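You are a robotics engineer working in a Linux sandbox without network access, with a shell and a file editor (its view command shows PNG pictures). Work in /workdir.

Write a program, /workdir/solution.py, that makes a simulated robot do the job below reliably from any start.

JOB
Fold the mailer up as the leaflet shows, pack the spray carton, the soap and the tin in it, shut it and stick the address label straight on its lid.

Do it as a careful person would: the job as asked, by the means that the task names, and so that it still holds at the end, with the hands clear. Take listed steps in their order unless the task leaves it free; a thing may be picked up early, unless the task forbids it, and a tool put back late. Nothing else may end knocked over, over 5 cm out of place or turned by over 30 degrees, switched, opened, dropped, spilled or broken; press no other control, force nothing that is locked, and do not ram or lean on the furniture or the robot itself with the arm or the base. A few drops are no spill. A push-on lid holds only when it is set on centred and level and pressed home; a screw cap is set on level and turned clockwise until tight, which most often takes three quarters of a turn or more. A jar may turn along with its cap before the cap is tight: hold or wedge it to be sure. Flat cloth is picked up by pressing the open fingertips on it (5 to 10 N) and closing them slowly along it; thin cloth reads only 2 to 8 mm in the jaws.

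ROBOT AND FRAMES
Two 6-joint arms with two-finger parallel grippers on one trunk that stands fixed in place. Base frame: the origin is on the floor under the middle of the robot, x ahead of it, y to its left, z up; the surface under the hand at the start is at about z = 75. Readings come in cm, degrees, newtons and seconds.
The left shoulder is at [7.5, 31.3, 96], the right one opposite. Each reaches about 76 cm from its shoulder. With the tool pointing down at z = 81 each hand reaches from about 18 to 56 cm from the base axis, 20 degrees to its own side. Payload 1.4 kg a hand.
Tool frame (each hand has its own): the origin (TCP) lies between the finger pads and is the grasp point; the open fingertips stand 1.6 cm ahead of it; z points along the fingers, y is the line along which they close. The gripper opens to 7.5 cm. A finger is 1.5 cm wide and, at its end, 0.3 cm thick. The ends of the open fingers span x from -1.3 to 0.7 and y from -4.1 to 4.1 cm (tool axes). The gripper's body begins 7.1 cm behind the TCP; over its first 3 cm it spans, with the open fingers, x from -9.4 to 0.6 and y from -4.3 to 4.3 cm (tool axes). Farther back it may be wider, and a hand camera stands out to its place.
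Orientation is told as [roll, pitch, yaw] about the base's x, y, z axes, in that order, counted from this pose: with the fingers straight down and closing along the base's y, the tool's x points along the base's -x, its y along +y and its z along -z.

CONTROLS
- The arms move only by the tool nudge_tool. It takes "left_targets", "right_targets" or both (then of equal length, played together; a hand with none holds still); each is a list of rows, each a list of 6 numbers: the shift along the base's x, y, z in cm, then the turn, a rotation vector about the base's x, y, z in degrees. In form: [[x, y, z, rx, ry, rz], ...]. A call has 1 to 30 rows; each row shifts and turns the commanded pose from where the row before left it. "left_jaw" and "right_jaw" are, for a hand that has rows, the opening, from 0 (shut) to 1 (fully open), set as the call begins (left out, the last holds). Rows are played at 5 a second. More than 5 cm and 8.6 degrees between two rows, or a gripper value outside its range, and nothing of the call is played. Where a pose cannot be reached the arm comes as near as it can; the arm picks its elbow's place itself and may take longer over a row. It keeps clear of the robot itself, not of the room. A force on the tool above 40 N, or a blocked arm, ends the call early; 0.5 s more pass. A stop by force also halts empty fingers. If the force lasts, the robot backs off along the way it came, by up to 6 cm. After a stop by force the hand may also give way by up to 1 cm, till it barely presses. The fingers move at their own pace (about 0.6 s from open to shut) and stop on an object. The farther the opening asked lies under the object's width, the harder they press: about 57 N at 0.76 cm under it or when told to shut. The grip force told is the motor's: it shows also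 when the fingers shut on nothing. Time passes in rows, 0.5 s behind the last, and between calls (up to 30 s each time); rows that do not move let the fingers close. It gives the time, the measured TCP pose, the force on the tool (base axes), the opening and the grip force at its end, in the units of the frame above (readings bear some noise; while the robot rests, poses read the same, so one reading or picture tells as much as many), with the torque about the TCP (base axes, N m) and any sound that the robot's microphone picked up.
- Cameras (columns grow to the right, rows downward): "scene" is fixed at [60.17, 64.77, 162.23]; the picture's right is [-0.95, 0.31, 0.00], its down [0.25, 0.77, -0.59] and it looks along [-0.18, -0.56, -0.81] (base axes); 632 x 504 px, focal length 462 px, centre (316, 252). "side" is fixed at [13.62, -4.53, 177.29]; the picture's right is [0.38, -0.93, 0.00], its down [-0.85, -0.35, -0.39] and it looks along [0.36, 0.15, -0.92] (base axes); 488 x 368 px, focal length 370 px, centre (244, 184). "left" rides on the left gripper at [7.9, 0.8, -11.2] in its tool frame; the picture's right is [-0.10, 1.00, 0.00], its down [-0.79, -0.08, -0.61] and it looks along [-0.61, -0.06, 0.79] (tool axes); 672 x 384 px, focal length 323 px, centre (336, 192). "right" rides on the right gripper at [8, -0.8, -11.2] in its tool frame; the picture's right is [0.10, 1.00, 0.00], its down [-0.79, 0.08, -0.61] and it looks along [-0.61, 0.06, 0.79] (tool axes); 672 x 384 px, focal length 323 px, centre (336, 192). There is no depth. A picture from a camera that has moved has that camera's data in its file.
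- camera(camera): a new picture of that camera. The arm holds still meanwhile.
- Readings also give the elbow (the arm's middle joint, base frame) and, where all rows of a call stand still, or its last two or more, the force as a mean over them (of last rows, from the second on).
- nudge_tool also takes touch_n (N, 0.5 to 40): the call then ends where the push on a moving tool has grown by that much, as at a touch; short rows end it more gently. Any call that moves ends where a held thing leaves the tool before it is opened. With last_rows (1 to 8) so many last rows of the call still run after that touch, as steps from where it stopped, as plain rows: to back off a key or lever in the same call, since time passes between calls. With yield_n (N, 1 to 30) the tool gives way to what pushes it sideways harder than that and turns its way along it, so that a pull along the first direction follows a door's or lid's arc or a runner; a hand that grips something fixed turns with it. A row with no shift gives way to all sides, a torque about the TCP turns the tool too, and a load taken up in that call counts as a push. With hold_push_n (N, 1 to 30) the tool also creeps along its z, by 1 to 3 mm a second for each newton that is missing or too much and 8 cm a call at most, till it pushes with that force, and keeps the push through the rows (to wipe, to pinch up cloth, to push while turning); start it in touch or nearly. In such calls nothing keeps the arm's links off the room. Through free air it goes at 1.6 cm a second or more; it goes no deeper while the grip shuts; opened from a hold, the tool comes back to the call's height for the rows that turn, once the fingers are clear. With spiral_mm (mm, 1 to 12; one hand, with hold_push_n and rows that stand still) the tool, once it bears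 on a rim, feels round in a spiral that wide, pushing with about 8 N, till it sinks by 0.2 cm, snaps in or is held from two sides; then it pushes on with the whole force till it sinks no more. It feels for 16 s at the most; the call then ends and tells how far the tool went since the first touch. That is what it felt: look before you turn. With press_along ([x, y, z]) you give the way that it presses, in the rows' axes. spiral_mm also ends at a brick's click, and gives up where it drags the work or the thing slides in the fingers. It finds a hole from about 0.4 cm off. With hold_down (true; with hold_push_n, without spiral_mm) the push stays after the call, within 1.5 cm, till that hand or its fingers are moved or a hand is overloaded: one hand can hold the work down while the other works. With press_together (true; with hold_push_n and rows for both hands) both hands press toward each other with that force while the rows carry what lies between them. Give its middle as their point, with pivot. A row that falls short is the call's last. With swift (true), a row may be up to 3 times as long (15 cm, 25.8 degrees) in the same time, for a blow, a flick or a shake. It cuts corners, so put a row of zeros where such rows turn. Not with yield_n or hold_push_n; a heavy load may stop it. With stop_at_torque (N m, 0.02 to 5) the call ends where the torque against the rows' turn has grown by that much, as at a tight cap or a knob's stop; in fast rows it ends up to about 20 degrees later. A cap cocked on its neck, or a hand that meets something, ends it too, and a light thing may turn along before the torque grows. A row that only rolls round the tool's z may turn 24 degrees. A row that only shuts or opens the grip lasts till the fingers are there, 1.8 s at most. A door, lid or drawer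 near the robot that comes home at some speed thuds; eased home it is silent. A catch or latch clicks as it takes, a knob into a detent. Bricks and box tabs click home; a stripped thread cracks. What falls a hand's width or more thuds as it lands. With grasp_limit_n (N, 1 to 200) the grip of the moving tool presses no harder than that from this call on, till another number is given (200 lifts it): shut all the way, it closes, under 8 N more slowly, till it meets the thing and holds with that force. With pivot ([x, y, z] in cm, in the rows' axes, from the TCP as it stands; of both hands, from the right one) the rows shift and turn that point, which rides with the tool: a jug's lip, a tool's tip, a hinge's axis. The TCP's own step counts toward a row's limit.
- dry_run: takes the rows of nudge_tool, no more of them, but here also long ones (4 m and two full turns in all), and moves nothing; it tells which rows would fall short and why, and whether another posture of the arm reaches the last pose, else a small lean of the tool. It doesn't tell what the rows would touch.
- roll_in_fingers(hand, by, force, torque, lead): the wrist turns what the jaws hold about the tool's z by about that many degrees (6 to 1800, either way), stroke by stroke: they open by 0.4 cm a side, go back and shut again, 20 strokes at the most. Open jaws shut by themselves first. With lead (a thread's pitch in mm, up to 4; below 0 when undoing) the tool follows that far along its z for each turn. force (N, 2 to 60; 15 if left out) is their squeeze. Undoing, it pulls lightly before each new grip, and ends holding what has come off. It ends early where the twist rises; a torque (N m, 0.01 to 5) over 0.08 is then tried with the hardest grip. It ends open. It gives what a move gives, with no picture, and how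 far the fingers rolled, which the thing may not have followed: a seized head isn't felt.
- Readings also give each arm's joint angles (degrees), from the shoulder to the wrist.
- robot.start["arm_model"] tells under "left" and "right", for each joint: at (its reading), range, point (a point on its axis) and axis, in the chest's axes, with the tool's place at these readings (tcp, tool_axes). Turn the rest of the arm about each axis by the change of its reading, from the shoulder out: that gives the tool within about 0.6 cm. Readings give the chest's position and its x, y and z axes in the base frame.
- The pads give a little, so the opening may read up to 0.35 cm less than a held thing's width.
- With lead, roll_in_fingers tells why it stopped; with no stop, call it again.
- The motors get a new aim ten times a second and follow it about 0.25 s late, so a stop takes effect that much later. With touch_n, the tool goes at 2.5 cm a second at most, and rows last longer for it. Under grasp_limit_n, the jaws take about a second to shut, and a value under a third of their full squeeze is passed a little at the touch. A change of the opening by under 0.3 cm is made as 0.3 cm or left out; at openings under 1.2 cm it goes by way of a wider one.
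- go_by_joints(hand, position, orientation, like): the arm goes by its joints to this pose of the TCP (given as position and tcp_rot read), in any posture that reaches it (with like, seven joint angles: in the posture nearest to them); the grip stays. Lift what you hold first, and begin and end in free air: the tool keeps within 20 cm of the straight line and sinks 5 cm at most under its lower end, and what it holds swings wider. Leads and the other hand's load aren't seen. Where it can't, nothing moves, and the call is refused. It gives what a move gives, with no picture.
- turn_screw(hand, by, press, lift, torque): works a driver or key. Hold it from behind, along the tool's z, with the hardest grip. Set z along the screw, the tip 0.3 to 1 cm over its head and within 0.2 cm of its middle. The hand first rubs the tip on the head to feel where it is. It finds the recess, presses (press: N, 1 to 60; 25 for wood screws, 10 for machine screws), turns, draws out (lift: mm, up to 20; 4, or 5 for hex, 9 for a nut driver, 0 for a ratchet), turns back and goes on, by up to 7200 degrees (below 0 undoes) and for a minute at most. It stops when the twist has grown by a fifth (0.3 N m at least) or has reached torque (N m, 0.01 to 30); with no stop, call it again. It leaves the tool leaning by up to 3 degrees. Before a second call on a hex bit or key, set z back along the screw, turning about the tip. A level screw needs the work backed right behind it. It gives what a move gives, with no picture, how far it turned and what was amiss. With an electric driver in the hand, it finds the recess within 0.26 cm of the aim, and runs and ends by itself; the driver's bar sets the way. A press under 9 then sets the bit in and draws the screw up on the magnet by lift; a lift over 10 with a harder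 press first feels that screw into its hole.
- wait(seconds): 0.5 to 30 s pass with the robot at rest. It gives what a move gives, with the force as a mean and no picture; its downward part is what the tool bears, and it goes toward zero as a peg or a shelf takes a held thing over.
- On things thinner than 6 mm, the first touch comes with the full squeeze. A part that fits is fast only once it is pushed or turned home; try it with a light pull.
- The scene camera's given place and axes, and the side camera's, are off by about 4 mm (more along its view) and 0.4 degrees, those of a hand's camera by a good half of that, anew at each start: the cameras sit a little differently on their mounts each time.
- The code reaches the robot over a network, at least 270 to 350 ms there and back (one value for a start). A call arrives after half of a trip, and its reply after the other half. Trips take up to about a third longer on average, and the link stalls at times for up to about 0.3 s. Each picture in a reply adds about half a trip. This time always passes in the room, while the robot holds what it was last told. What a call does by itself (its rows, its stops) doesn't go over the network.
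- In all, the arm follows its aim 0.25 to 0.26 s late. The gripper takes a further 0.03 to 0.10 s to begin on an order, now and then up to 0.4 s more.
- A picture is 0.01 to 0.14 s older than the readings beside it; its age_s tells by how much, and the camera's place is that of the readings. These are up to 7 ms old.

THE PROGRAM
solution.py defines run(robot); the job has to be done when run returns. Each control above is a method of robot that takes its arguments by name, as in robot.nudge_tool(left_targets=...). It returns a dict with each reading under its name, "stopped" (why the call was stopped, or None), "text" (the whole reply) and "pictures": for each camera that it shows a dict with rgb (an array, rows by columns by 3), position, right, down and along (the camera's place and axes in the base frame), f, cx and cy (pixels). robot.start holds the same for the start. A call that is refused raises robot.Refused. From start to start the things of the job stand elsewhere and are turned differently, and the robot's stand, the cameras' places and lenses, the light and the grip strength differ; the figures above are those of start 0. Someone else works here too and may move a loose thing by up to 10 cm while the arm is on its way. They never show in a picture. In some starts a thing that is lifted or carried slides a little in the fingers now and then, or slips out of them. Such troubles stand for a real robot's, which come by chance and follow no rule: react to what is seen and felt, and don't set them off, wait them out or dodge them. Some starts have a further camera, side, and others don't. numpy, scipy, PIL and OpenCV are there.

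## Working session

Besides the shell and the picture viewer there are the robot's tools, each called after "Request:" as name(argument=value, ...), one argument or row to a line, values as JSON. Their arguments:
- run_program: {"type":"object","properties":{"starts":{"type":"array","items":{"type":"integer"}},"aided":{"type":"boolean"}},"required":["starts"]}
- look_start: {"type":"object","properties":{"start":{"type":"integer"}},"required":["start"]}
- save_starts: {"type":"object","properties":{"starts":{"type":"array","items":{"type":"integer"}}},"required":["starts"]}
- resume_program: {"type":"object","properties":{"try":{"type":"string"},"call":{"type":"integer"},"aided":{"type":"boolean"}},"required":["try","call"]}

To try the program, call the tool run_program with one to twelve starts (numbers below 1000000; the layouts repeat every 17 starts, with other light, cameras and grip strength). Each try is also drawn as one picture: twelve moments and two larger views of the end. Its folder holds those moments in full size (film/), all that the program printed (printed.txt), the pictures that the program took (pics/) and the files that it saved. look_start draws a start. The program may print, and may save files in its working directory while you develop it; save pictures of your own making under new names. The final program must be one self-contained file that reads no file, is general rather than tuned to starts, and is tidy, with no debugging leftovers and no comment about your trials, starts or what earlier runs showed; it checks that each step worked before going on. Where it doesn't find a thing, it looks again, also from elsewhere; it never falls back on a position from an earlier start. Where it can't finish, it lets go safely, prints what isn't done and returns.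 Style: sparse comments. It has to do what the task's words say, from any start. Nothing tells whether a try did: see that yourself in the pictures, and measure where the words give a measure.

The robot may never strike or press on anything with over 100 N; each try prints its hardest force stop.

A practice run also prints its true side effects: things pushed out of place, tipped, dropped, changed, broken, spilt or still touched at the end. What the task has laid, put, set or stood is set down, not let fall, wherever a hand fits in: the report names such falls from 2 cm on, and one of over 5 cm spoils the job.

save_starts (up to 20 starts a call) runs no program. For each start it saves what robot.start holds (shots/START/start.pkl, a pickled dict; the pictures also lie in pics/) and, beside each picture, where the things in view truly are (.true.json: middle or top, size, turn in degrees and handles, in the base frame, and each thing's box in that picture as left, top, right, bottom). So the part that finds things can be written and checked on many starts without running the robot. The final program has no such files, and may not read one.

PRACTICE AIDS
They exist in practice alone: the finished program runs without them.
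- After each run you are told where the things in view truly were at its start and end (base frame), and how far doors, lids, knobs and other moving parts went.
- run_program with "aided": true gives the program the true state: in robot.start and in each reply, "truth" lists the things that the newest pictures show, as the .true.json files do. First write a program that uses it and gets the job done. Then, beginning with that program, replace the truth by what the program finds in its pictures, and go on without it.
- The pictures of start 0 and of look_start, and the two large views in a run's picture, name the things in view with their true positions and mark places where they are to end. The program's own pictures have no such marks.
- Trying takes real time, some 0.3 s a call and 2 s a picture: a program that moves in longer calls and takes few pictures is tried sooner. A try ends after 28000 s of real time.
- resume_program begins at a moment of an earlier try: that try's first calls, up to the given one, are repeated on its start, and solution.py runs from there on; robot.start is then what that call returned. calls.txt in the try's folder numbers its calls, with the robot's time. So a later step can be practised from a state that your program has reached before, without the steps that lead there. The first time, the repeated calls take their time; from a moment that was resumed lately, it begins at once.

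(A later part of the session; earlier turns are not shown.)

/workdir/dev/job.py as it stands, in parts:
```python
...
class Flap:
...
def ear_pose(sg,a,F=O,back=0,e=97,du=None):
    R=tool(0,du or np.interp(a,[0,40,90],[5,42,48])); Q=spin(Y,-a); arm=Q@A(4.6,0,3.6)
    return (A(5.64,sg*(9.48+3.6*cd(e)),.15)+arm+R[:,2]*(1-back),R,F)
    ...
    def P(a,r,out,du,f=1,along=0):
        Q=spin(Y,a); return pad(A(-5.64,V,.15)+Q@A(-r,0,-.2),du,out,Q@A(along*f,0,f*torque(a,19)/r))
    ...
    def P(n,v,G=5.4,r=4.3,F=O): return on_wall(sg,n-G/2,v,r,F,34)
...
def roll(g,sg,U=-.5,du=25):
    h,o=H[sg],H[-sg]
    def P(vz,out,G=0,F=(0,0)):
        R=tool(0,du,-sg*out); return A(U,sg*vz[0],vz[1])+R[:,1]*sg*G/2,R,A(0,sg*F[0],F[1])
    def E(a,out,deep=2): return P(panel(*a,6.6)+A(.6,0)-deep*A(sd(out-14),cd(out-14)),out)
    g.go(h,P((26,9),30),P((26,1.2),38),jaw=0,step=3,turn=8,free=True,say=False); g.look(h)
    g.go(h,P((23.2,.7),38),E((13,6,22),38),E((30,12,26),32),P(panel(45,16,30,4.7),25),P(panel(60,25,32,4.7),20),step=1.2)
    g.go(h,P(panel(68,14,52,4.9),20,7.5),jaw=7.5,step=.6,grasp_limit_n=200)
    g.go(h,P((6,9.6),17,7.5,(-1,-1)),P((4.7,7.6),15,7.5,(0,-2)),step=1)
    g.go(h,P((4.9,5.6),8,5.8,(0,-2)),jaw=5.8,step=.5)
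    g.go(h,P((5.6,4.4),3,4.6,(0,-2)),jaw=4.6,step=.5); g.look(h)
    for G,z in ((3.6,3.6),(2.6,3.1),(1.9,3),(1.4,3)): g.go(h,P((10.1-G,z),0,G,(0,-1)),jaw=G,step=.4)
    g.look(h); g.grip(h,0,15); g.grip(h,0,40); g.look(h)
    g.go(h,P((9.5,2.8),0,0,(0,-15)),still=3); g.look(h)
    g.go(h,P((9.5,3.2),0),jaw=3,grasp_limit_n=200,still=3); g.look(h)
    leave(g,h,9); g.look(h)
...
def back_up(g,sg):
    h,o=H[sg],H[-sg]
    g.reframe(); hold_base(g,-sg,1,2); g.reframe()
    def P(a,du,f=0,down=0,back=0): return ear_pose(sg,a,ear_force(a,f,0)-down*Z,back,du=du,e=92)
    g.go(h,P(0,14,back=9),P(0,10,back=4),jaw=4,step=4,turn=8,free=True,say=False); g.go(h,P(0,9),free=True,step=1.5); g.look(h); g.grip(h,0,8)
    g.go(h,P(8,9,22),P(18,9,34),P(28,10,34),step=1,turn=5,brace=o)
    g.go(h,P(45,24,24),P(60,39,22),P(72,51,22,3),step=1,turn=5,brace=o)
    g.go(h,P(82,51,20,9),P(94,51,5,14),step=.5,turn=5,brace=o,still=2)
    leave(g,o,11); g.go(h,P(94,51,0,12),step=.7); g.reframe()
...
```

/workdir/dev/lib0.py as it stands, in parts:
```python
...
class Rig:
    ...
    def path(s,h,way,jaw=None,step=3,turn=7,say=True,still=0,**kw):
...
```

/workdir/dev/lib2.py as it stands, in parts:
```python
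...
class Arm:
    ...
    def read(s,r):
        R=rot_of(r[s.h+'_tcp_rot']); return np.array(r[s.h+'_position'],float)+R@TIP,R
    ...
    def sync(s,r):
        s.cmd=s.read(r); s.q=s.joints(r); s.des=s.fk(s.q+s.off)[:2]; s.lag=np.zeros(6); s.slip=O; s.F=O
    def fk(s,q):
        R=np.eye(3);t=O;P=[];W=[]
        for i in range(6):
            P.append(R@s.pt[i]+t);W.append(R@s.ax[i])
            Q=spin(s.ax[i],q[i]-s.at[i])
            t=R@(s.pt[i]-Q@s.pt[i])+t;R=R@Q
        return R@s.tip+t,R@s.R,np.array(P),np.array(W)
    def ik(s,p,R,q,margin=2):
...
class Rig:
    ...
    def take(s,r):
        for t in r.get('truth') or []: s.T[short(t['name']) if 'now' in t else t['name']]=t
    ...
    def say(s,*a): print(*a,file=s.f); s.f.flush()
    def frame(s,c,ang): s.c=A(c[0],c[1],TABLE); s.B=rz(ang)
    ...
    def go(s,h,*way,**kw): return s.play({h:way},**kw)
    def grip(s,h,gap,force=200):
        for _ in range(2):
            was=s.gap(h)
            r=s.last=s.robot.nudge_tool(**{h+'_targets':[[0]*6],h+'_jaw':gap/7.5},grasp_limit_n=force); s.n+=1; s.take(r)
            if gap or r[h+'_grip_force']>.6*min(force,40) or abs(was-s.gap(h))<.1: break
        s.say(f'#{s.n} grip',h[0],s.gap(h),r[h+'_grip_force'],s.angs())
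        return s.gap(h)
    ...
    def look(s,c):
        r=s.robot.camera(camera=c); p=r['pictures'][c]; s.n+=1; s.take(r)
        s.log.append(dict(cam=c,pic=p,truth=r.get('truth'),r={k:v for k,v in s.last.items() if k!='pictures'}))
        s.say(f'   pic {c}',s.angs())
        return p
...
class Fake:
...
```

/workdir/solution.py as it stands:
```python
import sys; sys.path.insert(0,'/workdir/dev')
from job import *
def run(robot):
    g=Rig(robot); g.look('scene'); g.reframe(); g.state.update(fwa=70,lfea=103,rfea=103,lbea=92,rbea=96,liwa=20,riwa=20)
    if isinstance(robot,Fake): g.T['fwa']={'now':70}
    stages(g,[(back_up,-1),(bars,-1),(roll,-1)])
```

```bash
cd /workdir; cat dev/lib2.py; cat dev/o.sh; cat dev/dry.py; cat dev/model.py
```

```text
import numpy as np, pickle, cv2, re, copy
from scipy.spatial.transform import Rotation as Rot
np.set_printoptions(precision=2,suppress=True,linewidth=160)
R0=np.diag([-1.,1,-1]); IDX=[0,1,3,4,5,6]; TIP=np.array([.1,0,1.6]); TABLE=75.; KP=np.array([75,80,80,13,10.5,10])
X,Y,Z=np.eye(3); O=np.zeros(3)
class Unreachable(Exception): pass
def A(*a): return np.array(a,float)
def unit(v): v=np.asarray(v,float); return v/np.linalg.norm(v)
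def rot_of(rpy): return Rot.from_euler('xyz',rpy,degrees=True).as_matrix()@R0
def spin(a,deg):
    t=np.radians(deg); K=np.array([[0,-a[2],a[1]],[a[2],0,-a[0]],[-a[1],a[0],0]])
    return np.eye(3)+np.sin(t)*K+(1-np.cos(t))*K@K
def rz(a): return spin(Z,a)
def rotvec(R): return Rot.from_matrix(R).as_rotvec(degrees=True)
def rotmat(v): return Rot.from_rotvec(v,degrees=True).as_matrix()
def tool(yaw,du=0,dv=0):
    a,b=spin(Y,-du),spin(X,dv)
    return (a@b if abs(sd(yaw))>.7 else b@a)@rz(yaw)@R0
def sd(a): return np.sin(np.radians(a))
def cd(a): return np.cos(np.radians(a))
class Arm:
    def __init__(s,st,h,model,chest):
        m=model[h]; s.h=h
        s.at=np.array(m['at'])[IDX]; s.rng=np.array(m['range'])[IDX]
        s.pt=np.array(m['point'])[IDX]+chest; s.ax=np.array(m['axis'])[IDX]; s.ax/=np.linalg.norm(s.ax,axis=1)[:,None]
        s.R=Rot.from_matrix(np.array(m['tool_axes']).T).as_matrix(); s.tip=np.array(m['tcp'])+chest+s.R@TIP
        s.off=np.zeros(6); s.sync(st)
    def read(s,r):
        R=rot_of(r[s.h+'_tcp_rot']); return np.array(r[s.h+'_position'],float)+R@TIP,R
    def joints(s,r): return s.ik(*s.read(r),np.array(r[s.h+'_joint angles'])[IDX],-3)[0]
    def sync(s,r):
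        s.cmd=s.read(r); s.q=s.joints(r); s.des=s.fk(s.q+s.off)[:2]; s.lag=np.zeros(6); s.slip=O; s.F=O
    def fk(s,q):
        R=np.eye(3);t=O;P=[];W=[]
        for i in range(6):
            P.append(R@s.pt[i]+t);W.append(R@s.ax[i])
            Q=spin(s.ax[i],q[i]-s.at[i])
            t=R@(s.pt[i]-Q@s.pt[i])+t;R=R@Q
        return R@s.tip+t,R@s.R,np.array(P),np.array(W)
    def ik(s,p,R,q,margin=2):
        q=np.array(q,float)
        for _ in range(30):
            p0,Ra,P,W=s.fk(q)
            e=np.r_[p-p0,15*np.radians(rotvec(R@Ra.T))]
            if np.linalg.norm(e)<.005:break
            J=np.vstack([np.cross(W,p0-P).T,15*W.T])
            d=np.degrees(np.linalg.solve(J.T@J+.3*np.eye(6),J.T@e))
            q=np.clip(q+d*min(1,20/np.abs(d).max()),s.rng[:,0]+margin,s.rng[:,1]-margin)
        return q,np.linalg.norm(e)
    def plan(s,way,step,turn):
        out=[]; (p0,Ra),F0=s.des,s.F
        for p,R,F in way:
            rv=rotvec(R@Ra.T); n=int(max(np.linalg.norm(p-p0)/step,np.linalg.norm(rv)/turn,np.linalg.norm(F-F0)/3)-1e-6)+1
            out+=[(p0+(p-p0)*k/n,rotmat(rv*k/n)@Ra,F0+(F-F0)*k/n) for k in range(1,n+1)]
            p0,Ra,F0=p,R,F
        return out
    def row(s,p,R,F):
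        q,e=s.ik(p,R,s.q+s.off); q=q-s.off
        if e>.15: raise Unreachable(f'{s.h} {p} z{R[:,2]} q{q}')
        _,_,P,W=s.fk(q); band=A(.36,.45+.016*np.linalg.norm((P[3]-P[1])[:2]),.38,.5,.42,.42)
        s.lag=np.clip(s.lag+10*(q-s.q),-band,band); s.q,s.des,s.F=q,(p,R),F
        p,R=s.fk(q+s.lag+np.degrees(np.cross(W,(p-P)/100)@F/KP))[:2]; p=p+s.slip
        c,C=s.cmd[0]-s.cmd[1]@TIP,s.cmd[1]
        d=np.r_[p-R@TIP-c,rotvec(R@C.T)]; d/=max(1,np.linalg.norm(d[:3])/4.9,np.linalg.norm(d[3:])/8.5)
        C=rotmat(d[3:])@C; s.cmd=(c+d[:3]+C@TIP,C)
        return [float(x) for x in d]
    def true(s,r): return s.fk(s.joints(r)+s.off)[:2]
def short(n): return ''.join(w[0] for w in n.split()[1:-1])+n.split()[-1][:2]
class Rig:
    def __init__(s,robot):
        s.robot=robot; s.last=robot.start; s.log=[]; s.f=open('o.txt','w'); s.T={}; s.shown={}; s.state={}
        model=robot.start.get('arm_model') or pickle.load(open('/workdir/shots/0/start.pkl','rb'))['arm_model']
        s.arm={h:Arm(robot.start,h,model,A(0,0,96)) for h in('left','right')}; s.c=O; s.B=np.eye(3); s.n=0; s.take(robot.start)
    def take(s,r):
        for t in r.get('truth') or []: s.T[short(t['name']) if 'now' in t else t['name']]=t
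    def angs(s):
        new={k:round(t['now']) for k,t in s.T.items() if 'now' in t}
        if 'mailer' in s.T: m=s.T['mailer']; new['@']=(*m['centre'],round(m['yaw']+90),m['tilt'])
        out=' '.join(f'{k}={v}' for k,v in sorted(new.items()) if v!=s.shown.get(k,0)); s.shown=new
        return out
    def say(s,*a): print(*a,file=s.f); s.f.flush()
    def frame(s,c,ang): s.c=A(c[0],c[1],TABLE); s.B=rz(ang)
    def reframe(s): m=s.T['mailer']; s.frame(m['centre'],m['yaw']+90)
    def tip(s,h): return s.B.T@(s.arm[h].true(s.last)[0]-s.c)
    def aim(s,h): p,R=s.arm[h].des; return s.B.T@(p-s.c),s.B.T@R
    def gap(s,h): return s.last[h+'_finger_gap']
    def play(s,ways,jaw=None,step=2.5,turn=6,still=0,say=True,free=False,brace=None,**kw):
        plans={}
        for h,way in ways.items():
            W=[];R=s.aim(h)[1]
            for w in way:
                F=O
                if np.ndim(w[0]): w,R,F=w[0],(R if w[1] is None else w[1]),(w[2] if len(w)>2 else O)
                W.append((s.c+s.B@np.array(w,float),s.B@R,s.B@np.array(F,float)))
            plans[h]=s.arm[h].plan(W,step,turn)
        if brace:
            a=s.arm[brace]; plans[brace]=[(*a.des,A(-F[0],-F[1],a.F[2])) for _,_,F in plans[h]]
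        n=max(map(len,plans.values()))+still; arms={h:copy.copy(s.arm[h]) for h in plans}
        rows={h:[arms[h].row(*P[min(j,len(P)-1)]) for j in range(n)] for h,P in plans.items()}
        s.arm.update(arms); s.ok=True
        if isinstance(s.robot,Fake):
            import model,inspect
            for h,P in plans.items():
                G=s.gap(h) if jaw is None or h not in ways or (isinstance(jaw,dict) and h not in jaw) else jaw[h] if isinstance(jaw,dict) else jaw
                hit={}
                for j,(p,R,_) in enumerate(P):
                    for k in model.hits(s.state,s.B.T@(p-s.c),s.B.T@R,G): hit.setdefault(k,[]).append(j+1)
                if hit and h in ways: print('  L',[f.lineno for f in inspect.stack() if 'job' in f.filename][0],h[0],len(P),' '.join(f'{k}[{v[0]}-{v[-1]}]' for k,v in sorted(hit.items())))
        for i in range(0,n,30):
            k={h+'_targets':rows[h][i:i+30] for h in plans}
            if jaw is not None: k.update({h+'_jaw':(jaw[h] if isinstance(jaw,dict) else jaw)/7.5 for h in ways if not isinstance(jaw,dict) or h in jaw})
            r=s.last=s.robot.nudge_tool(**k,**kw); s.n+=1; s.take(r)
            extra=[l[:150] for l in r['text'].split('\n') if not re.match(r't:|left_|right_|chest|truth|stops so far|.*joints allow',l)]
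            if extra: s.say('   !!',s.n,extra)
            if r['stopped'] or 'out of reach' in r['text']:
                for h in s.arm:
                    if h in plans or f'({h} hand)' in r['text']: s.arm[h].sync(r)
                s.ok=False; break
        for h in plans:
            a=s.arm[h]; e=s.aim(h)[0]-s.tip(h)
            if say: s.say(f"#{s.n}",h[0],np.round(s.aim(h)[0],1),'e',np.round(-e,1),'F',np.round(s.B.T@r[h+'_wrist_force']).astype(int),'g',r[h+'_finger_gap'],'|',s.angs())
            if free and np.linalg.norm(e)<1.5: a.slip=a.slip+.5*(s.B@e)
        return r
    def go(s,h,*way,**kw): return s.play({h:way},**kw)
    def grip(s,h,gap,force=200):
        for _ in range(2):
            was=s.gap(h)
            r=s.last=s.robot.nudge_tool(**{h+'_targets':[[0]*6],h+'_jaw':gap/7.5},grasp_limit_n=force); s.n+=1; s.take(r)
            if gap or r[h+'_grip_force']>.6*min(force,40) or abs(was-s.gap(h))<.1: break
        s.say(f'#{s.n} grip',h[0],s.gap(h),r[h+'_grip_force'],s.angs())
        return s.gap(h)
    def wait(s,t): s.last=s.robot.wait(seconds=t); s.n+=1; s.take(s.last)
    def by(s,h,d,**kw): return s.go(h,s.aim(h)[0]+d,**kw)
    def look(s,c):
        r=s.robot.camera(camera=c); p=r['pictures'][c]; s.n+=1; s.take(r)
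        s.log.append(dict(cam=c,pic=p,truth=r.get('truth'),r={k:v for k,v in s.last.items() if k!='pictures'}))
        s.say(f'   pic {c}',s.angs())
        return p
    def save(s): pickle.dump(s.log,open('log.pkl','wb'))
class Fake:
    class Refused(Exception): pass
    def __init__(s,n):
        import json,glob
        s.start=pickle.load(open(f'/workdir/shots/{n}/start.pkl','rb'))
        s.start['truth']=[t for f in glob.glob(f'/workdir/shots/{n}/pics/*.true.json') for t in json.load(open(f))['things']]
        import os
        if os.environ.get('AT'):
            for t in s.start['truth']:
                if t['name']=='mailer': t['centre']=[*map(float,os.environ['AT'].split(',')),75.1]; t['yaw']=-90
        s.r=dict(s.start); s.arm={h:Arm(s.start,h,s.start['arm_model'],A(0,0,96)) for h in('left','right')}; s.r['text']='t:'; s.r['stopped']=None
    def nudge_tool(s,**k):
        r=s.r=dict(s.r,truth=None)
        for h,a in s.arm.items():
            p,R=np.array(r[h+'_position']),rot_of(r[h+'_tcp_rot']); q=np.array(r[h+'_joint angles'])[IDX]
            for d in k.get(h+'_targets',[]): p=p+d[:3]; R=rotmat(d[3:])@R; q=a.ik(p+R@TIP,R,q,0)[0]
            r[h+'_position']=p; r[h+'_tcp_rot']=Rot.from_matrix(R@R0).as_euler('xyz',degrees=True); r[h+'_joint angles']=np.insert(q,2,0)
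            if h+'_jaw' in k: r[h+'_finger_gap']=7.5*k[h+'_jaw']
        return r
    def camera(s,camera): return dict(s.r,truth=None,pictures={camera:None})
    def wait(s,seconds): return s.r
cat $(ls -dt /workdir/runs/*|head -1)/o.txt | grep -v '\] e.*| $' | grep -v 'pic [a-z]* $' | sed 's/  */ /g; s/\[ /[/g' | head -c ${1:-6000}
import sys,os,importlib.util; sys.path.insert(0,'/workdir/dev')
from lib2 import *
os.makedirs('/tmp/dry',exist_ok=True); os.chdir('/tmp/dry')
sp=importlib.util.spec_from_file_location('sol','/workdir/solution.py'); m=importlib.util.module_from_spec(sp); sp.loader.exec_module(m)
for n in sys.argv[1:]:
    try: m.run(Fake(int(n))); print(n,'dry ok')
    except Unreachable as e:
        import traceback; print(n,'UNREACHABLE',e,[f.lineno for f in traceback.extract_tb(e.__traceback__) if 'lib' not in f.filename][1:])
import numpy as np, cv2
from lib2 import A,X,Y,Z,O,spin
def both(h): return h+[(u,-v) for u,v in h[::-1]]
def outline():
    P={'base':(None,None,None,both([(-5.64,9.83),(5.64,9.83)])),
       'fwa':('base',(-5.64,0),Y,both([(-11.45,0),(-11.7,.7),(-12.5,1.1),(-12.5,9.48),(-5.64,9.48)])),
       'bwa':('base',(5.64,0),-Y,both([(5.64,9.48),(12.53,9.48)])),
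       'li':('bwa',(12.53,0),-Y,both([(12.53,8.7),(23.5,8.7)])),
       'tuck':('li',(23.5,0),-Y,both([(23.5,8.3),(28,8.2),(29.2,7.6),(29.65,6.4)]))}
    ear=[(5.9,9.48),(5.9,14.3),(6.3,14.55),(10.8,14.55),(12.2,12.1),(12.3,9.48)]
    for c,s in(('l',1),('r',-1)):
        for name,parent,v,pts in(('fea','fwa',9.48,[(-u,w) for u,w in ear]),('bea','bwa',9.48,ear),
            ('lwi','li',8.7,[(12.8,8.7),(13,10.2),(14,11.9),(15.5,13.4),(17.3,14.6),(20.6,14.6),(22.7,8.7)]),
            ('owa','base',9.83,[(-5.75,9.83),(-5.75,16.73),(5.75,16.73),(5.75,9.83)]),
            ('wto',c+'owa',16.73,[(-5.4,16.73),(-5.4,17.41),(5.4,17.41),(5.4,16.73)]),
            ('iwa',c+'wto',17.41,[(-5.4,17.41),(-5.1,24),(5.1,24),(5.4,17.41)])):
            P[c+name]=(parent,(0,s*v),s*X,[(u,s*w) for u,w in pts])
    return P
CUT=outline()
def fold(ang):
    T={}
    for k,(parent,at,axis,_) in CUT.items():
        if parent is None: T[k]=(np.eye(3),.15*Z); continue
        R,t=T[parent]; Q=spin(axis,ang.get(k,0)); p=A(*at,0); T[k]=(R@Q,t+R@(p-Q@p))
    return T
def hand(gap):
    parts={}
    def block(x0,x1,y0,y1,d): return [(x,y,-d) for x in np.linspace(x0,x1,int(abs(x1-x0)/.5)+2) for y in np.linspace(y0,y1,int(abs(y1-y0)/.5)+2)]
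    for s in(1,-1):
        for name,ds in(('tip',(0,.5,1,1.5)),('finger',np.arange(2,8.8,.4))):
            parts[name+'+-'[s<0]]=[p for d in ds for p in block(-np.interp(d,[0,1,2,3,4,5,6,7,7.7],[.4,1.1,1.9,2.6,3.3,4.2,5.4,7.2,9.4]),.6,s*(gap/2+.05*d),s*(gap/2+.17+.32*min(d,7.7)),d)]
    parts['slide']=[p for d in np.arange(8.7,11.5,.5) for p in block(-9.4,.6,-4.3,4.3,d)]
    parts['motor']=[(-4.4+r*np.cos(a),r*np.sin(a),-d) for d in np.arange(11.5,24,.5) for r in[2.8 if d<17 else 3.6] for a in np.arange(0,6.28,.15)]
    parts['cam']=[(x,0,-13.9) for x in np.arange(-1.5,8,.4)]+[p for d in np.arange(12.3,15.6,.5) for p in block(7.1,10.3,-2.2,2.2,d)]
    return {k:np.array(v)-A(.1,0,0) for k,v in parts.items()}
def hits(ang,tip,R,gap,margin=.1):
    out=set(); T=fold(ang)
    for part,P in hand(gap).items():
        P=tip+P@R.T
        if part[:3]!='tip' and P[:,2].min()<margin: out.add(part+':table')
        for k,(Q,t) in T.items():
            L=(P-t)@Q; L=L[np.abs(L[:,2])<.15+margin]; poly=np.array(CUT[k][3],'f4')
            lo,hi=poly.min(0)-margin,poly.max(0)+margin; L=L[((L[:,:2]>lo)&(L[:,:2]<hi)).all(1)]
            if any(cv2.pointPolygonTest(poly,(float(x),float(y)),True)>-margin for x,y,_ in L): out.add(part+':'+k)
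    return out
```

Request:
resume_program(
  try="040_start3",
  call=93,
  aided=true,
)

```text
start 3: the program ran to its end; ended at 313 s after 48 calls; force stops 0; side effects: order box left front ear is still touched; picture: runs/047_start3/film.png
truly, at the start (base frame, cm): mailer middle [40.2, 9.3, 75.1], turned -89.0 degrees; spray carton middle [42.0, 47.9, 75.9], turned -149.0 degrees; mailer inside top [40.6, 9.3, 75.3], turned -89.0 degrees; soap middle [31.4, -19.2, 75.8], turned 57.0 degrees; tin middle [29.3, 31.5, 75.8], turned 24.0 degrees; address label middle [54.8, -23.6, 82.5], turned -67.0 degrees; mailer left front ear middle [30.9, 21.1, 75.1], turned to -0.0 degrees (shut 90.0, open 0.0); mailer right front ear middle [31.5, -2.9, 75.1], turned to -0.0 degrees (shut 90.0, open 0.0); mailer left outer wall middle [39.9, 22.6, 75.1], turned to -0.0 degrees (shut 90.0, open 0.0); mailer left wall top middle [39.8, 26.3, 75.1], turned to 0.0 degrees (shut 90.0, open 0.0); mailer left inner wall middle [39.7, 30.1, 75.1], turned to 0.0 degrees (shut 90.0, open 0.0); mailer front wall middle [31.1, 9.1, 75.1], turned to 0.0 degrees (shut 90.0, open 0.0); mailer right wall top middle [40.6, -7.8, 75.1], turned to 0.0 degrees (shut 90.0, open 0.0); mailer right outer wall middle [40.5, -4.0, 75.1], turned to -0.0 degrees (shut 90.0, open 0.0); mailer right inner wall middle [40.6, -11.5, 75.1], turned to 0.0 degrees (shut 90.0, open 0.0); mailer left back ear middle [48.9, 21.5, 75.1], turned to 0.0 degrees (shut 90.0, open 0.0)
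truly, at the end (base frame, cm): mailer middle [39.2, 7.0, 75.1], turned -88.0 degrees; spray carton middle [42.0, 47.9, 75.9], turned -149.0 degrees; mailer inside top [39.6, 7.1, 75.3], turned -88.0 degrees; soap middle [31.4, -19.2, 75.8], turned 57.0 degrees; tin middle [29.3, 31.5, 75.8], turned 24.0 degrees; address label middle [54.8, -23.6, 82.5], turned -67.0 degrees; mailer left front ear middle [35.8, 16.2, 78.5], turned to 96.0 degrees (shut 90.0, open 0.0); mailer right wall top middle [39.6, -2.5, 82.2], turned to 72.2 degrees (shut 90.0, open 0.0); mailer right front ear middle [36.5, -2.6, 78.5], turned to 89.6 degrees (shut 90.0, open 0.0); mailer front wall middle [33.6, 6.8, 78.6], turned to 89.9 degrees (shut 90.0, open 0.0); mailer right inner wall middle [39.6, -2.1, 78.9], turned to 106.9 degrees (shut 90.0, open 0.0); mailer left back ear middle [46.9, 16.9, 78.6], turned to 87.8 degrees (shut 90.0, open 0.0); mailer right outer wall middle [39.6, -2.8, 78.6], turned to 89.8 degrees (shut 90.0, open 0.0); mailer left outer wall middle [38.8, 20.3, 75.2], turned to 0.3 degrees (shut 90.0, open 0.0); mailer back wall middle [48.2, 7.4, 76.2], turned to 17.8 degrees (shut 90.0, open 0.0); mailer left wall top middle [38.6, 24.1, 75.2], turned to 0.6 degrees (shut 90.0, open 0.0)
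truly, parts that move: mailer left front ear turns from 90 (shut) to 0 (open) degrees: -0 at the start, -0 to 103.6 on the way, 96 at the end; mailer right front ear turns from 90 (shut) to 0 (open) degrees: -0 at the start, -0 to 103.2 on the way, 89.6 at the end; mailer left outer wall turns from 90 (shut) to 0 (open) degrees: -0 at the start, -0 to 0.3 on the way, 0.3 at the end; mailer left wall top turns from 90 (shut) to 0 (open) degrees: 0 at the start, 0 to 0.6 on the way, 0.6 at the end; mailer left inner wall turns from 90 (shut) to 0 (open) degrees: 0 at the start, 0 to 19.7 on the way, 19.7 at the end; mailer front wall turns from 90 (shut) to 0 (open) degrees: 0 at the start, 0 to 92.4 on the way, 89.9 at the end; mailer right wall top turns from 90 (shut) to 0 (open) degrees: 0 at the start, 0 to 79.2 on the way, 72.2 at the end; mailer right outer wall turns from 90 (shut) to 0 (open) degrees: -0 at the start, -0 to 90.6 on the way, 89.8 at the end
```

```bash
cd /workdir; sh dev/o.sh 7000
```

```text
 pic scene @=(39.4, 7.3, 75.1, 3, 0) fwa=69 lbea=88 lfea=104 liwa=20 lwto=1 rfea=103 riwa=13 rwto=7
== back_up [-1] after call 1
#3 l [1. 2. 0.3] e [-0.4 0.5 -0.3] F [1 0 19] g 0.0 | rbea=96
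 !! 5 ["right hand out of reach, approached as far as the arm can: row 3 (row 3: the arm can't take that pose from this posture; short by 1.4 cm and 2.0 degre"]
#5 r [10.1 -9.5 3.5] e [-0. -0. -0.] F [-3 -2 0] g 3.92 | rbea=92 rlwi=1 rwto=6
#7 grip r 0.23 30.7 rbea=88
#8 r [8.2 -9.4 4.5] e [1.1 0.6 0.4] F [11 3 -2] g 0.23 | @=(39.3, 7.3, 75.1, 2, 0) bwa=6 rbea=89
#9 r [4.4 -9.4 5. ] e [0.9 0.7 1.8] F [4 1 7] g 0.23 | bwa=46
#10 r [2.5 -9.4 3.9] e [1.9 0.6 2.4] F [2 -1 19] g 0.23 | bwa=49
#12 r [2.5 -9.4 3.9] e [2.1 0.6 2.6] F [-1 -3 15] g 0.23 | @=(39.3, 7.3, 75.2, 2, 0)
== bars [-1] after call 12
#16 l [-2.7 4. 6.8] e [-0.2 0.3 -0.3] F [1 1 5] g 5.6 | @=(39.4, 7.3, 75.1, 2, 0) rbea=88
#18 l [-0.3 4. 6.2] e [0.4 0.6 -0.2] F [-4 -1 11] g 5.6 | @=(39.3, 7.3, 75.1, 2, 0) fwa=92 lfea=100
#20 l [-0.4 4. 6.2] e [0.1 0.7 -0.6] F [4 -1 21] g 5.57 | lfea=99
#23 grip r 3.02 0.1 @=(39.3, 7.3, 75.2, 2, 0) bwa=17
== roll [-1] after call 25
#28 r [-0.5 -11.4 11.1] e [-0.1 -0.6 -0.1] F [-5 -3 0] g 0.0 | @=(39.4, 7.3, 75.1, 2, 0) riwa=24 rowa=62 rwto=16
#29 r [-0.5 -12.8 9.6] e [0.3 -0.1 0.3] F [1 0 2] g 7.51 | riwa=20 rowa=81 rwto=13
#30 r [-0.5 -8.3 6.6] e [0.2 -0.5 0.4] F [-3 -5 5] g 7.48 | rbea=90 riwa=31 rowa=91 rwto=62
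#31 r [-0.5 -7.8 5.2] e [0.3 0.2 0.3] F [-3 -5 2] g 5.8 | fwa=91 riwa=52 rowa=90 rwto=69
#32 r [-0.5 -7.9 4.3] e [0.1 0.5 0.2] F [1 -1 2] g 4.61 | rfea=101 riwa=67 rwto=71
#34 r [-0.5 -8.3 3.6] e [0.2 0.8 0.4] F [-1 -1 2] g 3.6 | rfea=95 riwa=72 rowa=89 rwto=76
#35 r [-0.5 -8.8 3.1] e [0.3 0.6 0.5] F [-1 0 2] g 2.58 | rfea=93 riwa=84 rwto=79
#36 r [-0.5 -9.1 3. ] e [0.4 0.8 0.5] F [2 3 0] g 1.88 | rfea=91 riwa=89
 !! 37 ['stopped in row 1 (right hand): the held thing left the tool; the commanded pose is now the measured one']
#37 r [-0.1 -8.5 3.6] e [-0. -0. -0.] F [0 0 0] g 1.42 | @=(39.4, 7.3, 75.2, 2, 0) rfea=90 riwa=106 rowa=90 rwto=67
#39 grip r 0.93 11.4 @=(39.4, 7.4, 75.2, 2, 0) bwa=18 fwa=90 lfea=98 riwa=110 rwto=70
#40 grip r 0.87 36.0 
#42 r [-0.5 -9.5 2.8] e [0. 0.8 0.3] F [-1 0 19] g 0.87 | riwa=109 rwto=71
#44 r [-0.5 -9.5 3.2] e [0. 0.2 0.3] F [0 0 -2] g 2.96 | @=(39.2, 7.0, 75.1, 2, 0) lfea=96 riwa=107 rwto=72
```

View /workdir/runs/047_start3/film.png

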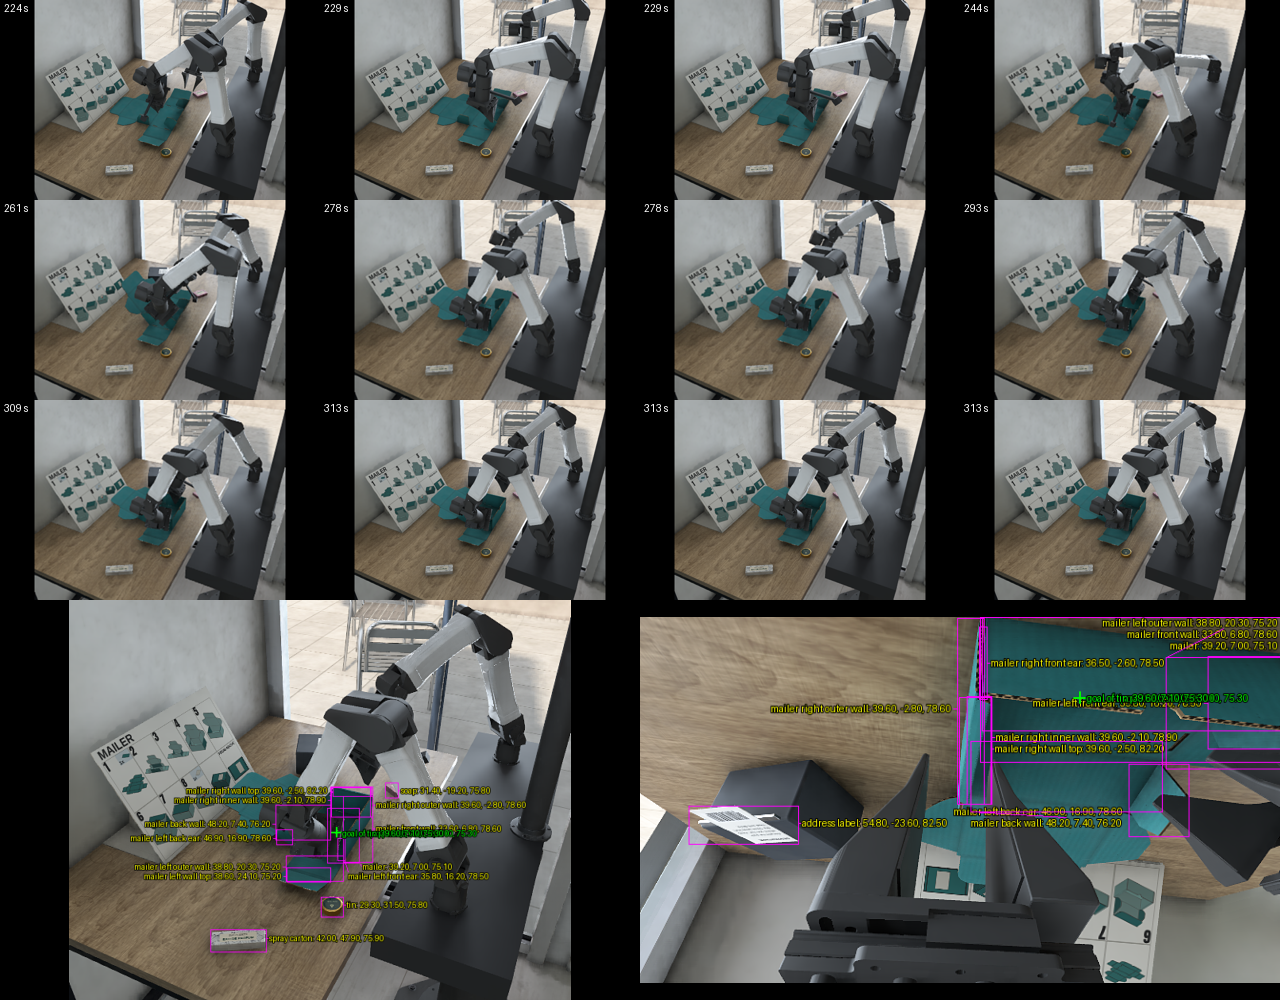

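```bash
cd /workdir; ls runs/047_start3 runs/047_start3/pics | head -60; grep -i -n "click\|sound" -r runs/047_start3/*.txt | head; tail -30 runs/047_start3/calls.txt | cut -c1-200; python3 dev/mont.py last 3 0.62
```

```text
runs/047_start3:
calls.txt
film
film.png
log.pkl
o.txt
pics
printed.txt
solution.py

runs/047_start3/pics:
126_scene.json
126_scene.png
131_right.json
131_right.png
142_left.json
142_left.png
144_left.json
144_left.png
146_left.json
146_left.png
148_left.json
148_left.png
153_left.json
153_left.png
155_right.json
155_right.png
162_right.json
162_right.png
167_right.json
167_right.png
170_right.json
170_right.png
172_right.json
172_right.png
175_right.json
175_right.png
177_right.json
177_right.png
178_scene.json
178_scene.png
112 269.3 s camera
113 271.5 s nudge_tool
114 271.9 s camera
115 273.7 s nudge_tool
116 275.0 s nudge_tool
117 277.9 s nudge_tool
118 278.2 s camera
119 280.7 s nudge_tool
120 281.1 s camera
121 286.1 s nudge_tool
122 287.9 s nudge_tool
123 290.1 s nudge_tool
124 291.8 s nudge_tool
125 293.0 s nudge_tool
126 293.4 s camera
127 294.8 s nudge_tool
128 296.6 s nudge_tool
129 298.2 s nudge_tool
130 300.1 s nudge_tool
131 300.4 s camera
132 302.0 s nudge_tool
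133 303.1 s nudge_tool
134 303.4 s camera
135 306.1 s nudge_tool
136 306.5 s camera
137 309.2 s nudge_tool
138 309.6 s camera
139 311.6 s nudge_tool
140 312.1 s camera
141 312.6 s camera
/workdir/runs/047_start3 15
```

View /tmp/m.png

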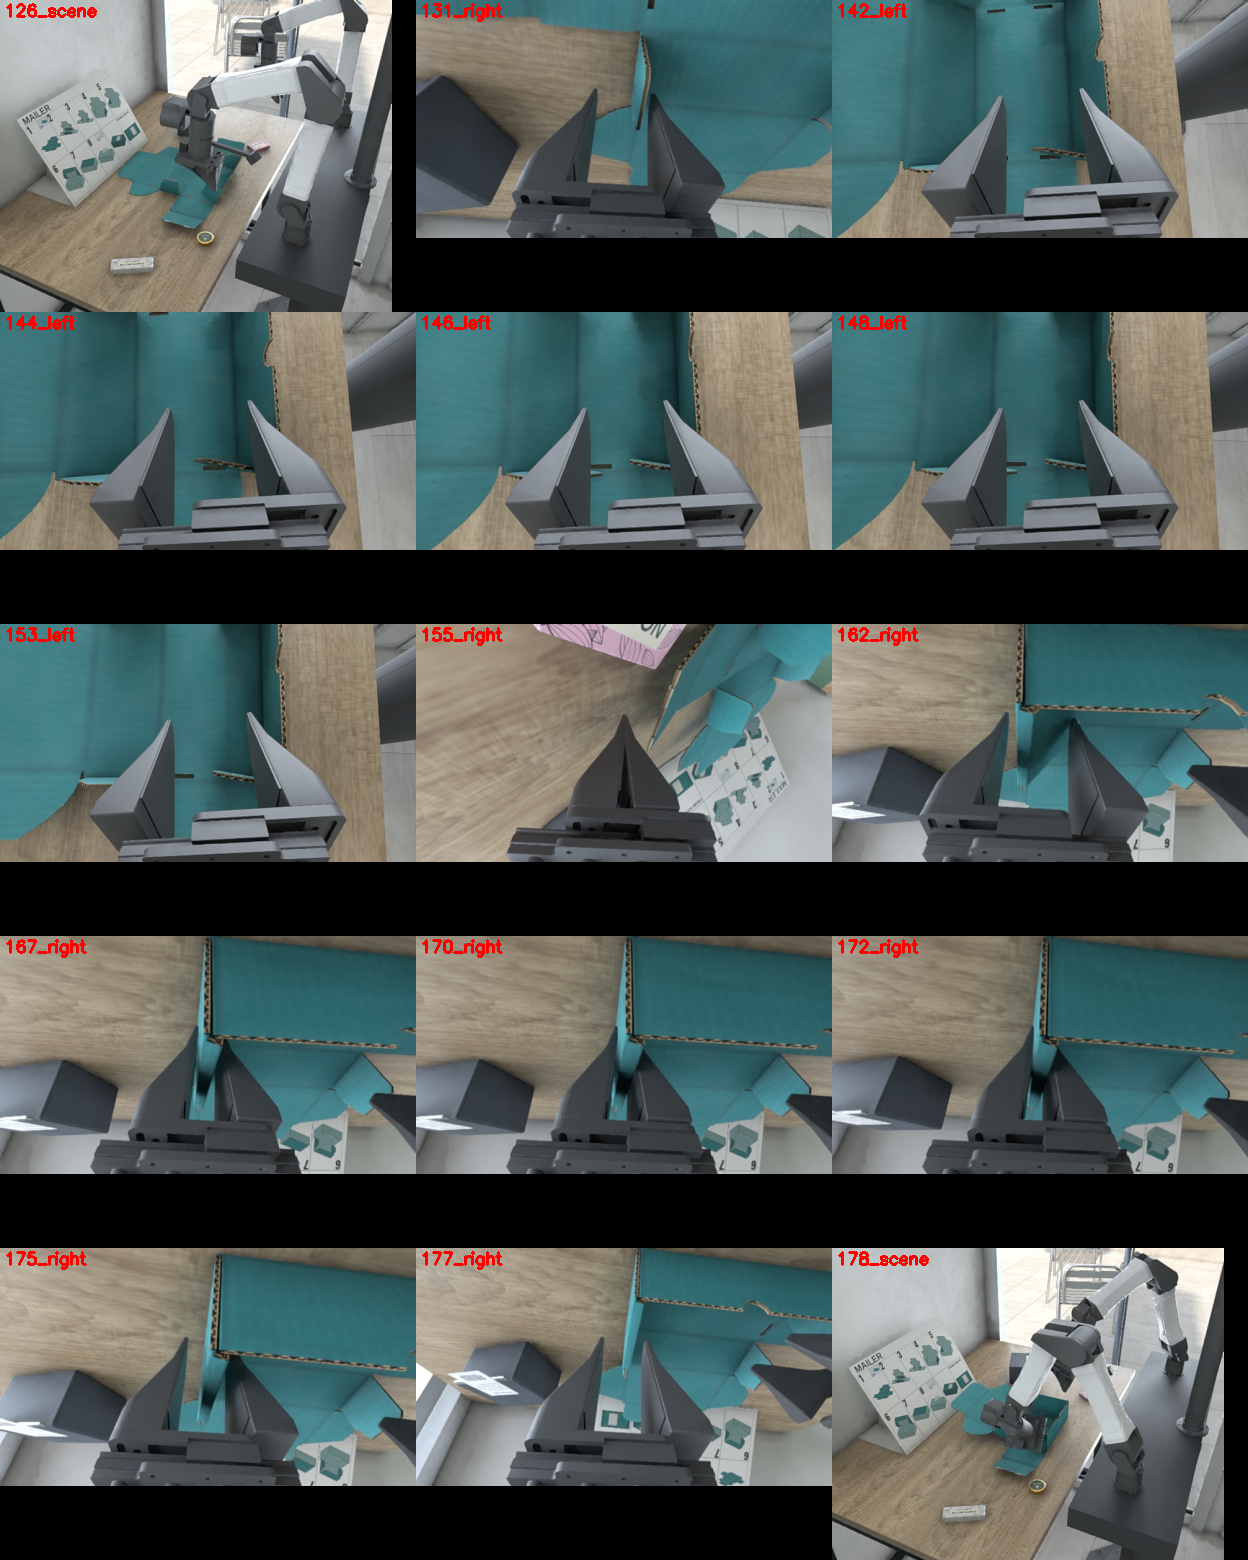

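```bash
cd /workdir; cat > /tmp/t.py <<'E'
import sys; sys.path.insert(0,'/workdir/dev')
from job import *
f=Fake(3); g=Rig(f); g.frame((39.3,7.3),2)
a=g.arm['right']; print(a.rng)
for du in (9,12,14,20):
    p,R,_=ear_pose(-1,0,du=du,e=92); q,e=a.ik(g.c+g.B@p,g.B@R,a.q); P=a.fk(q)[2]; print(du,q,e,np.linalg.norm(P[3]-P[1]),np.linalg.norm(P[2]-P[1]),np.linalg.norm(P[3]-P[2]))
L=pickle.load(open('/workdir/runs/047_start3/log.pkl','rb'))
for l in L[:2]: print(l['r']['text'])
print(L[9]['r']['text']); print(L[10]['r']['text'])
E
cd /tmp && python3 t.py | cut -c1-700 | grep -v '^truth'
```

```text
[[-148.  173.]
 [ -88.  118.]
 [   2.  175.]
 [ -88.   88.]
 [   2.  178.]
 [-118.  118.]]
9 [31.89 75.   26.55 70.63 94.47 29.58] 0.0010198625993082355 51.29686615117281 26.395812167842077 25.220947642782964
12 [32.39 67.78 40.9  60.92 96.04 29.84] 0.0018433953102268443 50.17897737637603 26.395812167842085 25.22094764278298
14 [32.73 64.59 47.22 56.09 97.1  29.98] 0.00046431120129063295 49.435765801946616 26.395812167842088 25.220947642782956
20 [ 33.81  57.46  61.58  43.76 100.39  30.23] 0.002863298553281533 47.19338197095188 26.395812167842095 25.22094764278297
t: 228.2
left_position: [27.07, 31.67, 94.82]
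left_tcp_rot: [0.5, -0.9, 0.1]
left_wrist_force: [0.0, -0.1, -1.7]
left_moment: [0.01, -0.06, -0.04]
left_finger_gap: 0.0
left_grip_force: 38.9
left_joint angles: [-3.5, -4.1, 0.0, 115.6, 67.5, 90.4, -3.4]
left_elbow: [6.09, 30.01, 122.28]
right_position: [27.08, -24.52, 94.31]
right_tcp_rot: [-0.6, 0.9, 0.2]
right_wrist_force: [0.2, 0.7, -0.4]
right_moment: [0.06, -0.02, 0.11]
right_finger_gap: 4.21
right_grip_force: 0.1
right_joint angles: [12.5, -0.9, 0.0, 114.1, 67.8, 90.4, 12.2]
right_elbow: [7.49, -29.7, 122.4]
left joints allow a turn about the tool's z of: [120.0, -130.0]
right joints allow a turn about the tool's z of: [110.0, -140.0]
chest position: [-0.01, -0.0, 95.99]
chest axes: [[1.0, 0.0, 0.0], [0.0, 1.0, 0.0], [0.0, 0.0, 1.0]]
t: 240.2
left_position: [39.88, 10.58, 76.4]
left_tcp_rot: [-0.5, -29.4, -85.7]
left_wrist_force: [-0.1, 0.1, 20.7]
left_moment: [-0.02, -0.1, -0.02]
left_finger_gap: 0.0
left_grip_force: 38.9
left_joint angles: [24.1, 34.5, 0.0, 113.4, 17.6, 64.1, -58.4]
left_elbow: [21.49, 23.1, 117.68]
right_position: [49.79, -1.64, 80.07]
right_tcp_rot: [-0.6, -8.9, 2.2]
right_wrist_force: [-2.5, -2.0, -0.2]
right_moment: [0.01, -0.05, -0.03]
right_finger_gap: 3.92
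right_grip_force: 0.1
right_joint angles: [32.1, 77.4, 0.0, 20.2, 75.0, 94.9, 29.6]
right_elbow: [29.51, -15.19, 101.77]
right hand out of reach, approached as far as the arm can: row 3 (row 3: the arm can't take that pose from this posture; short by 1.4 cm and 2.0 degrees)
right joints allow a turn about the tool's z of: [10.0, 0.0]
chest position: [-0.04, -0.0, 95.99]
chest axes: [[1.0, 0.0, 0.0003], [0.0, 1.0, 0.0], [-0.0003, 0.0, 1.0]]
t: 300.1
left_position: [39.0, 12.75, 82.52]
left_tcp_rot: [5.7, 44.3, 99.4]
left_wrist_force: [0.9, 0.6, 0.5]
left_moment: [-0.06, 0.0, 0.01]
left_finger_gap: 5.6
left_grip_force: 0.1
left_joint angles: [4.4, 31.9, 0.0, 123.4, 19.2, 45.7, 103.6]
left_elbow: [21.89, 28.81, 118.41]
right_position: [38.88, -1.33, 80.06]
right_tcp_rot: [3.3, -25.4, 1.3]
right_wrist_force: [0.4, -0.3, -0.5]
right_moment: [0.03, -0.02, 0.03]
right_finger_gap: 1.42
right_grip_force: 1.4
right_joint angles: [42.9, 34.3, 0.0, 103.0, 21.0, 103.9, 38.2]
right_elbow: [18.4, -18.49, 117.79]
right joints allow a turn about the tool's z of: [80.0, -160.0]
chest position: [-0.01, -0.0, 95.99]
chest axes: [[1.0, 0.0, 0.0], [0.0, 1.0, 0.0], [0.0, 0.0, 1.0]]
stopped in row 1 (right hand): the held thing left the tool; the commanded pose is now the measured one
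t: 303.1
left_position: [39.05, 12.97, 82.18]
left_tcp_rot: [5.2, 42.9, 99.1]
left_wrist_force: [1.9, -0.5, 0.4]
left_mean force: [1.2, -0.57, 1.13]
left_moment: [0.17, 0.11, -0.01]
left_finger_gap: 5.6
left_grip_force: 0.1
left_joint angles: [4.4, 31.9, 0.0, 123.4, 19.2, 47.1, 103.6]
left_elbow: [21.89, 28.81, 118.41]
right_position: [38.89, -1.38, 80.05]
right_tcp_rot: [3.1, -25.4, 1.5]
right_wrist_force: [1.7, 2.6, 0.5]
right_mean force: [0.97, 1.59, 0.36]
right_moment: [-0.43, 0.1, -0.07]
right_finger_gap: 0.87
right_grip_force: 36.0
right_joint angles: [42.9, 34.3, 0.0, 103.1, 21.0, 104.1, 38.0]
right_elbow: [18.4, -18.49, 117.79]
right joints allow a turn about the tool's z of: [80.0, -160.0]
chest position: [-0.01, -0.0, 95.99]
chest axes: [[1.0, 0.0, 0.0], [0.0, 1.0, 0.0], [0.0, 0.0, 1.0]]
```

```bash
cd /workdir; python3 - <<'E'
import re
s=open('dev/lib2.py').read()
s=s.replace("s.rng=np.array(m['range'])[IDX]","s.rng=np.array(m['range'],float)[IDX]")
s=s.replace("if e>.15: raise","if e>.15 or q[2]<36: raise")
s=s.replace("""            extra=[l[:150] for l in r['text'].split('\\n') if not re.match(r't:|left_|right_|chest|truth|stops so far|.*joints allow',l)]
            if extra: s.say('   !!',s.n,extra)
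""","")
s=s.replace("""    def take(s,r):
""","""    def take(s,r):
        extra=[l[:150] for l in r['text'].split('\\n') if not re.match(r't:|left_|right_|chest|truth|stops so far|.*joints allow',l)]
        if extra and s.n: s.say('   !!',s.n,extra)
""")
s=s.replace("if h in plans or f'({h} hand)' in r['text']: s.arm[h].sync(r)","if h in plans or r['stopped']: s.arm[h].sync(r)")
open('dev/lib2.py','w').write(s)
s=open('dev/job.py').read()
s=s.replace("""g.go(h,P(0,14,back=9),P(0,10,back=4),jaw=4,step=4,turn=8,free=True,say=False); g.go(h,P(0,9),free=True,step=1.5); g.look(h); g.grip(h,0,8)
    g.go(h,P(8,9,22),P(18,9,34),P(28,10,34),step=1,turn=5,brace=o)
    g.go(h,P(45,24,24),P(60,39,22),P(72,51,22,3),step=1,turn=5,brace=o)""","""g.go(h,P(0,16,back=9),P(0,14,back=4),jaw=4,step=4,turn=8,free=True,say=False); g.go(h,P(0,13),free=True,step=1.5); g.look(h); g.grip(h,0,15)
    g.go(h,P(8,13,22),P(18,14,34),P(28,16,34),step=1,turn=5,brace=o)
    g.go(h,P(45,26,30),P(60,39,26),P(72,51,26,3),step=1,turn=5,brace=o)""")
s=s.replace("""for G,z in ((3.6,3.6),(2.6,3.1),(1.9,3),(1.4,3)): g.go(h,P((10.1-G,z),0,G,(0,-1)),jaw=G,step=.4)""","""for G,z in ((3.6,3.6),(2.6,3.1),(1.9,3)): g.go(h,P((10.1-G,z),0,G,(0,-1)),jaw=G,step=.4)""")
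open('dev/job.py','w').write(s)
E
AT=39.4,7.3 python3 dev/dry.py 3
```

```text
  L 101 l 9 tip+:base[3-9] tip-:base[3-9]
  L 141 r 5 finger+:rbea[1-2] tip+:rbea[1-5] tip-:rbea[1-3]
  L 142 r 8 tip+:rbea[1-3]
  L 12 l 12 tip+:base[1-7] tip-:base[1-7]
  L 152 l 5 finger+:lfea[3-5]
  L 153 l 7 finger+:lfea[1-7] finger-:lbea[6-7]
  L 154 l 5 finger+:lfea[1-5] finger-:lbea[1-5]
  L 155 r 4 finger+:rbea[1-4] tip+:rbea[1-4] tip-:rbea[1-4]
  L 121 r 20 finger+:riwa[3-3] tip+:riwa[3-4] tip-:riwa[4-5]
  L 126 r 1 finger+:rfea[1-1] tip+:rfea[1-1]
  L 128 r 5 finger+:rfea[1-5] tip+:rfea[1-4]
3 dry ok
```

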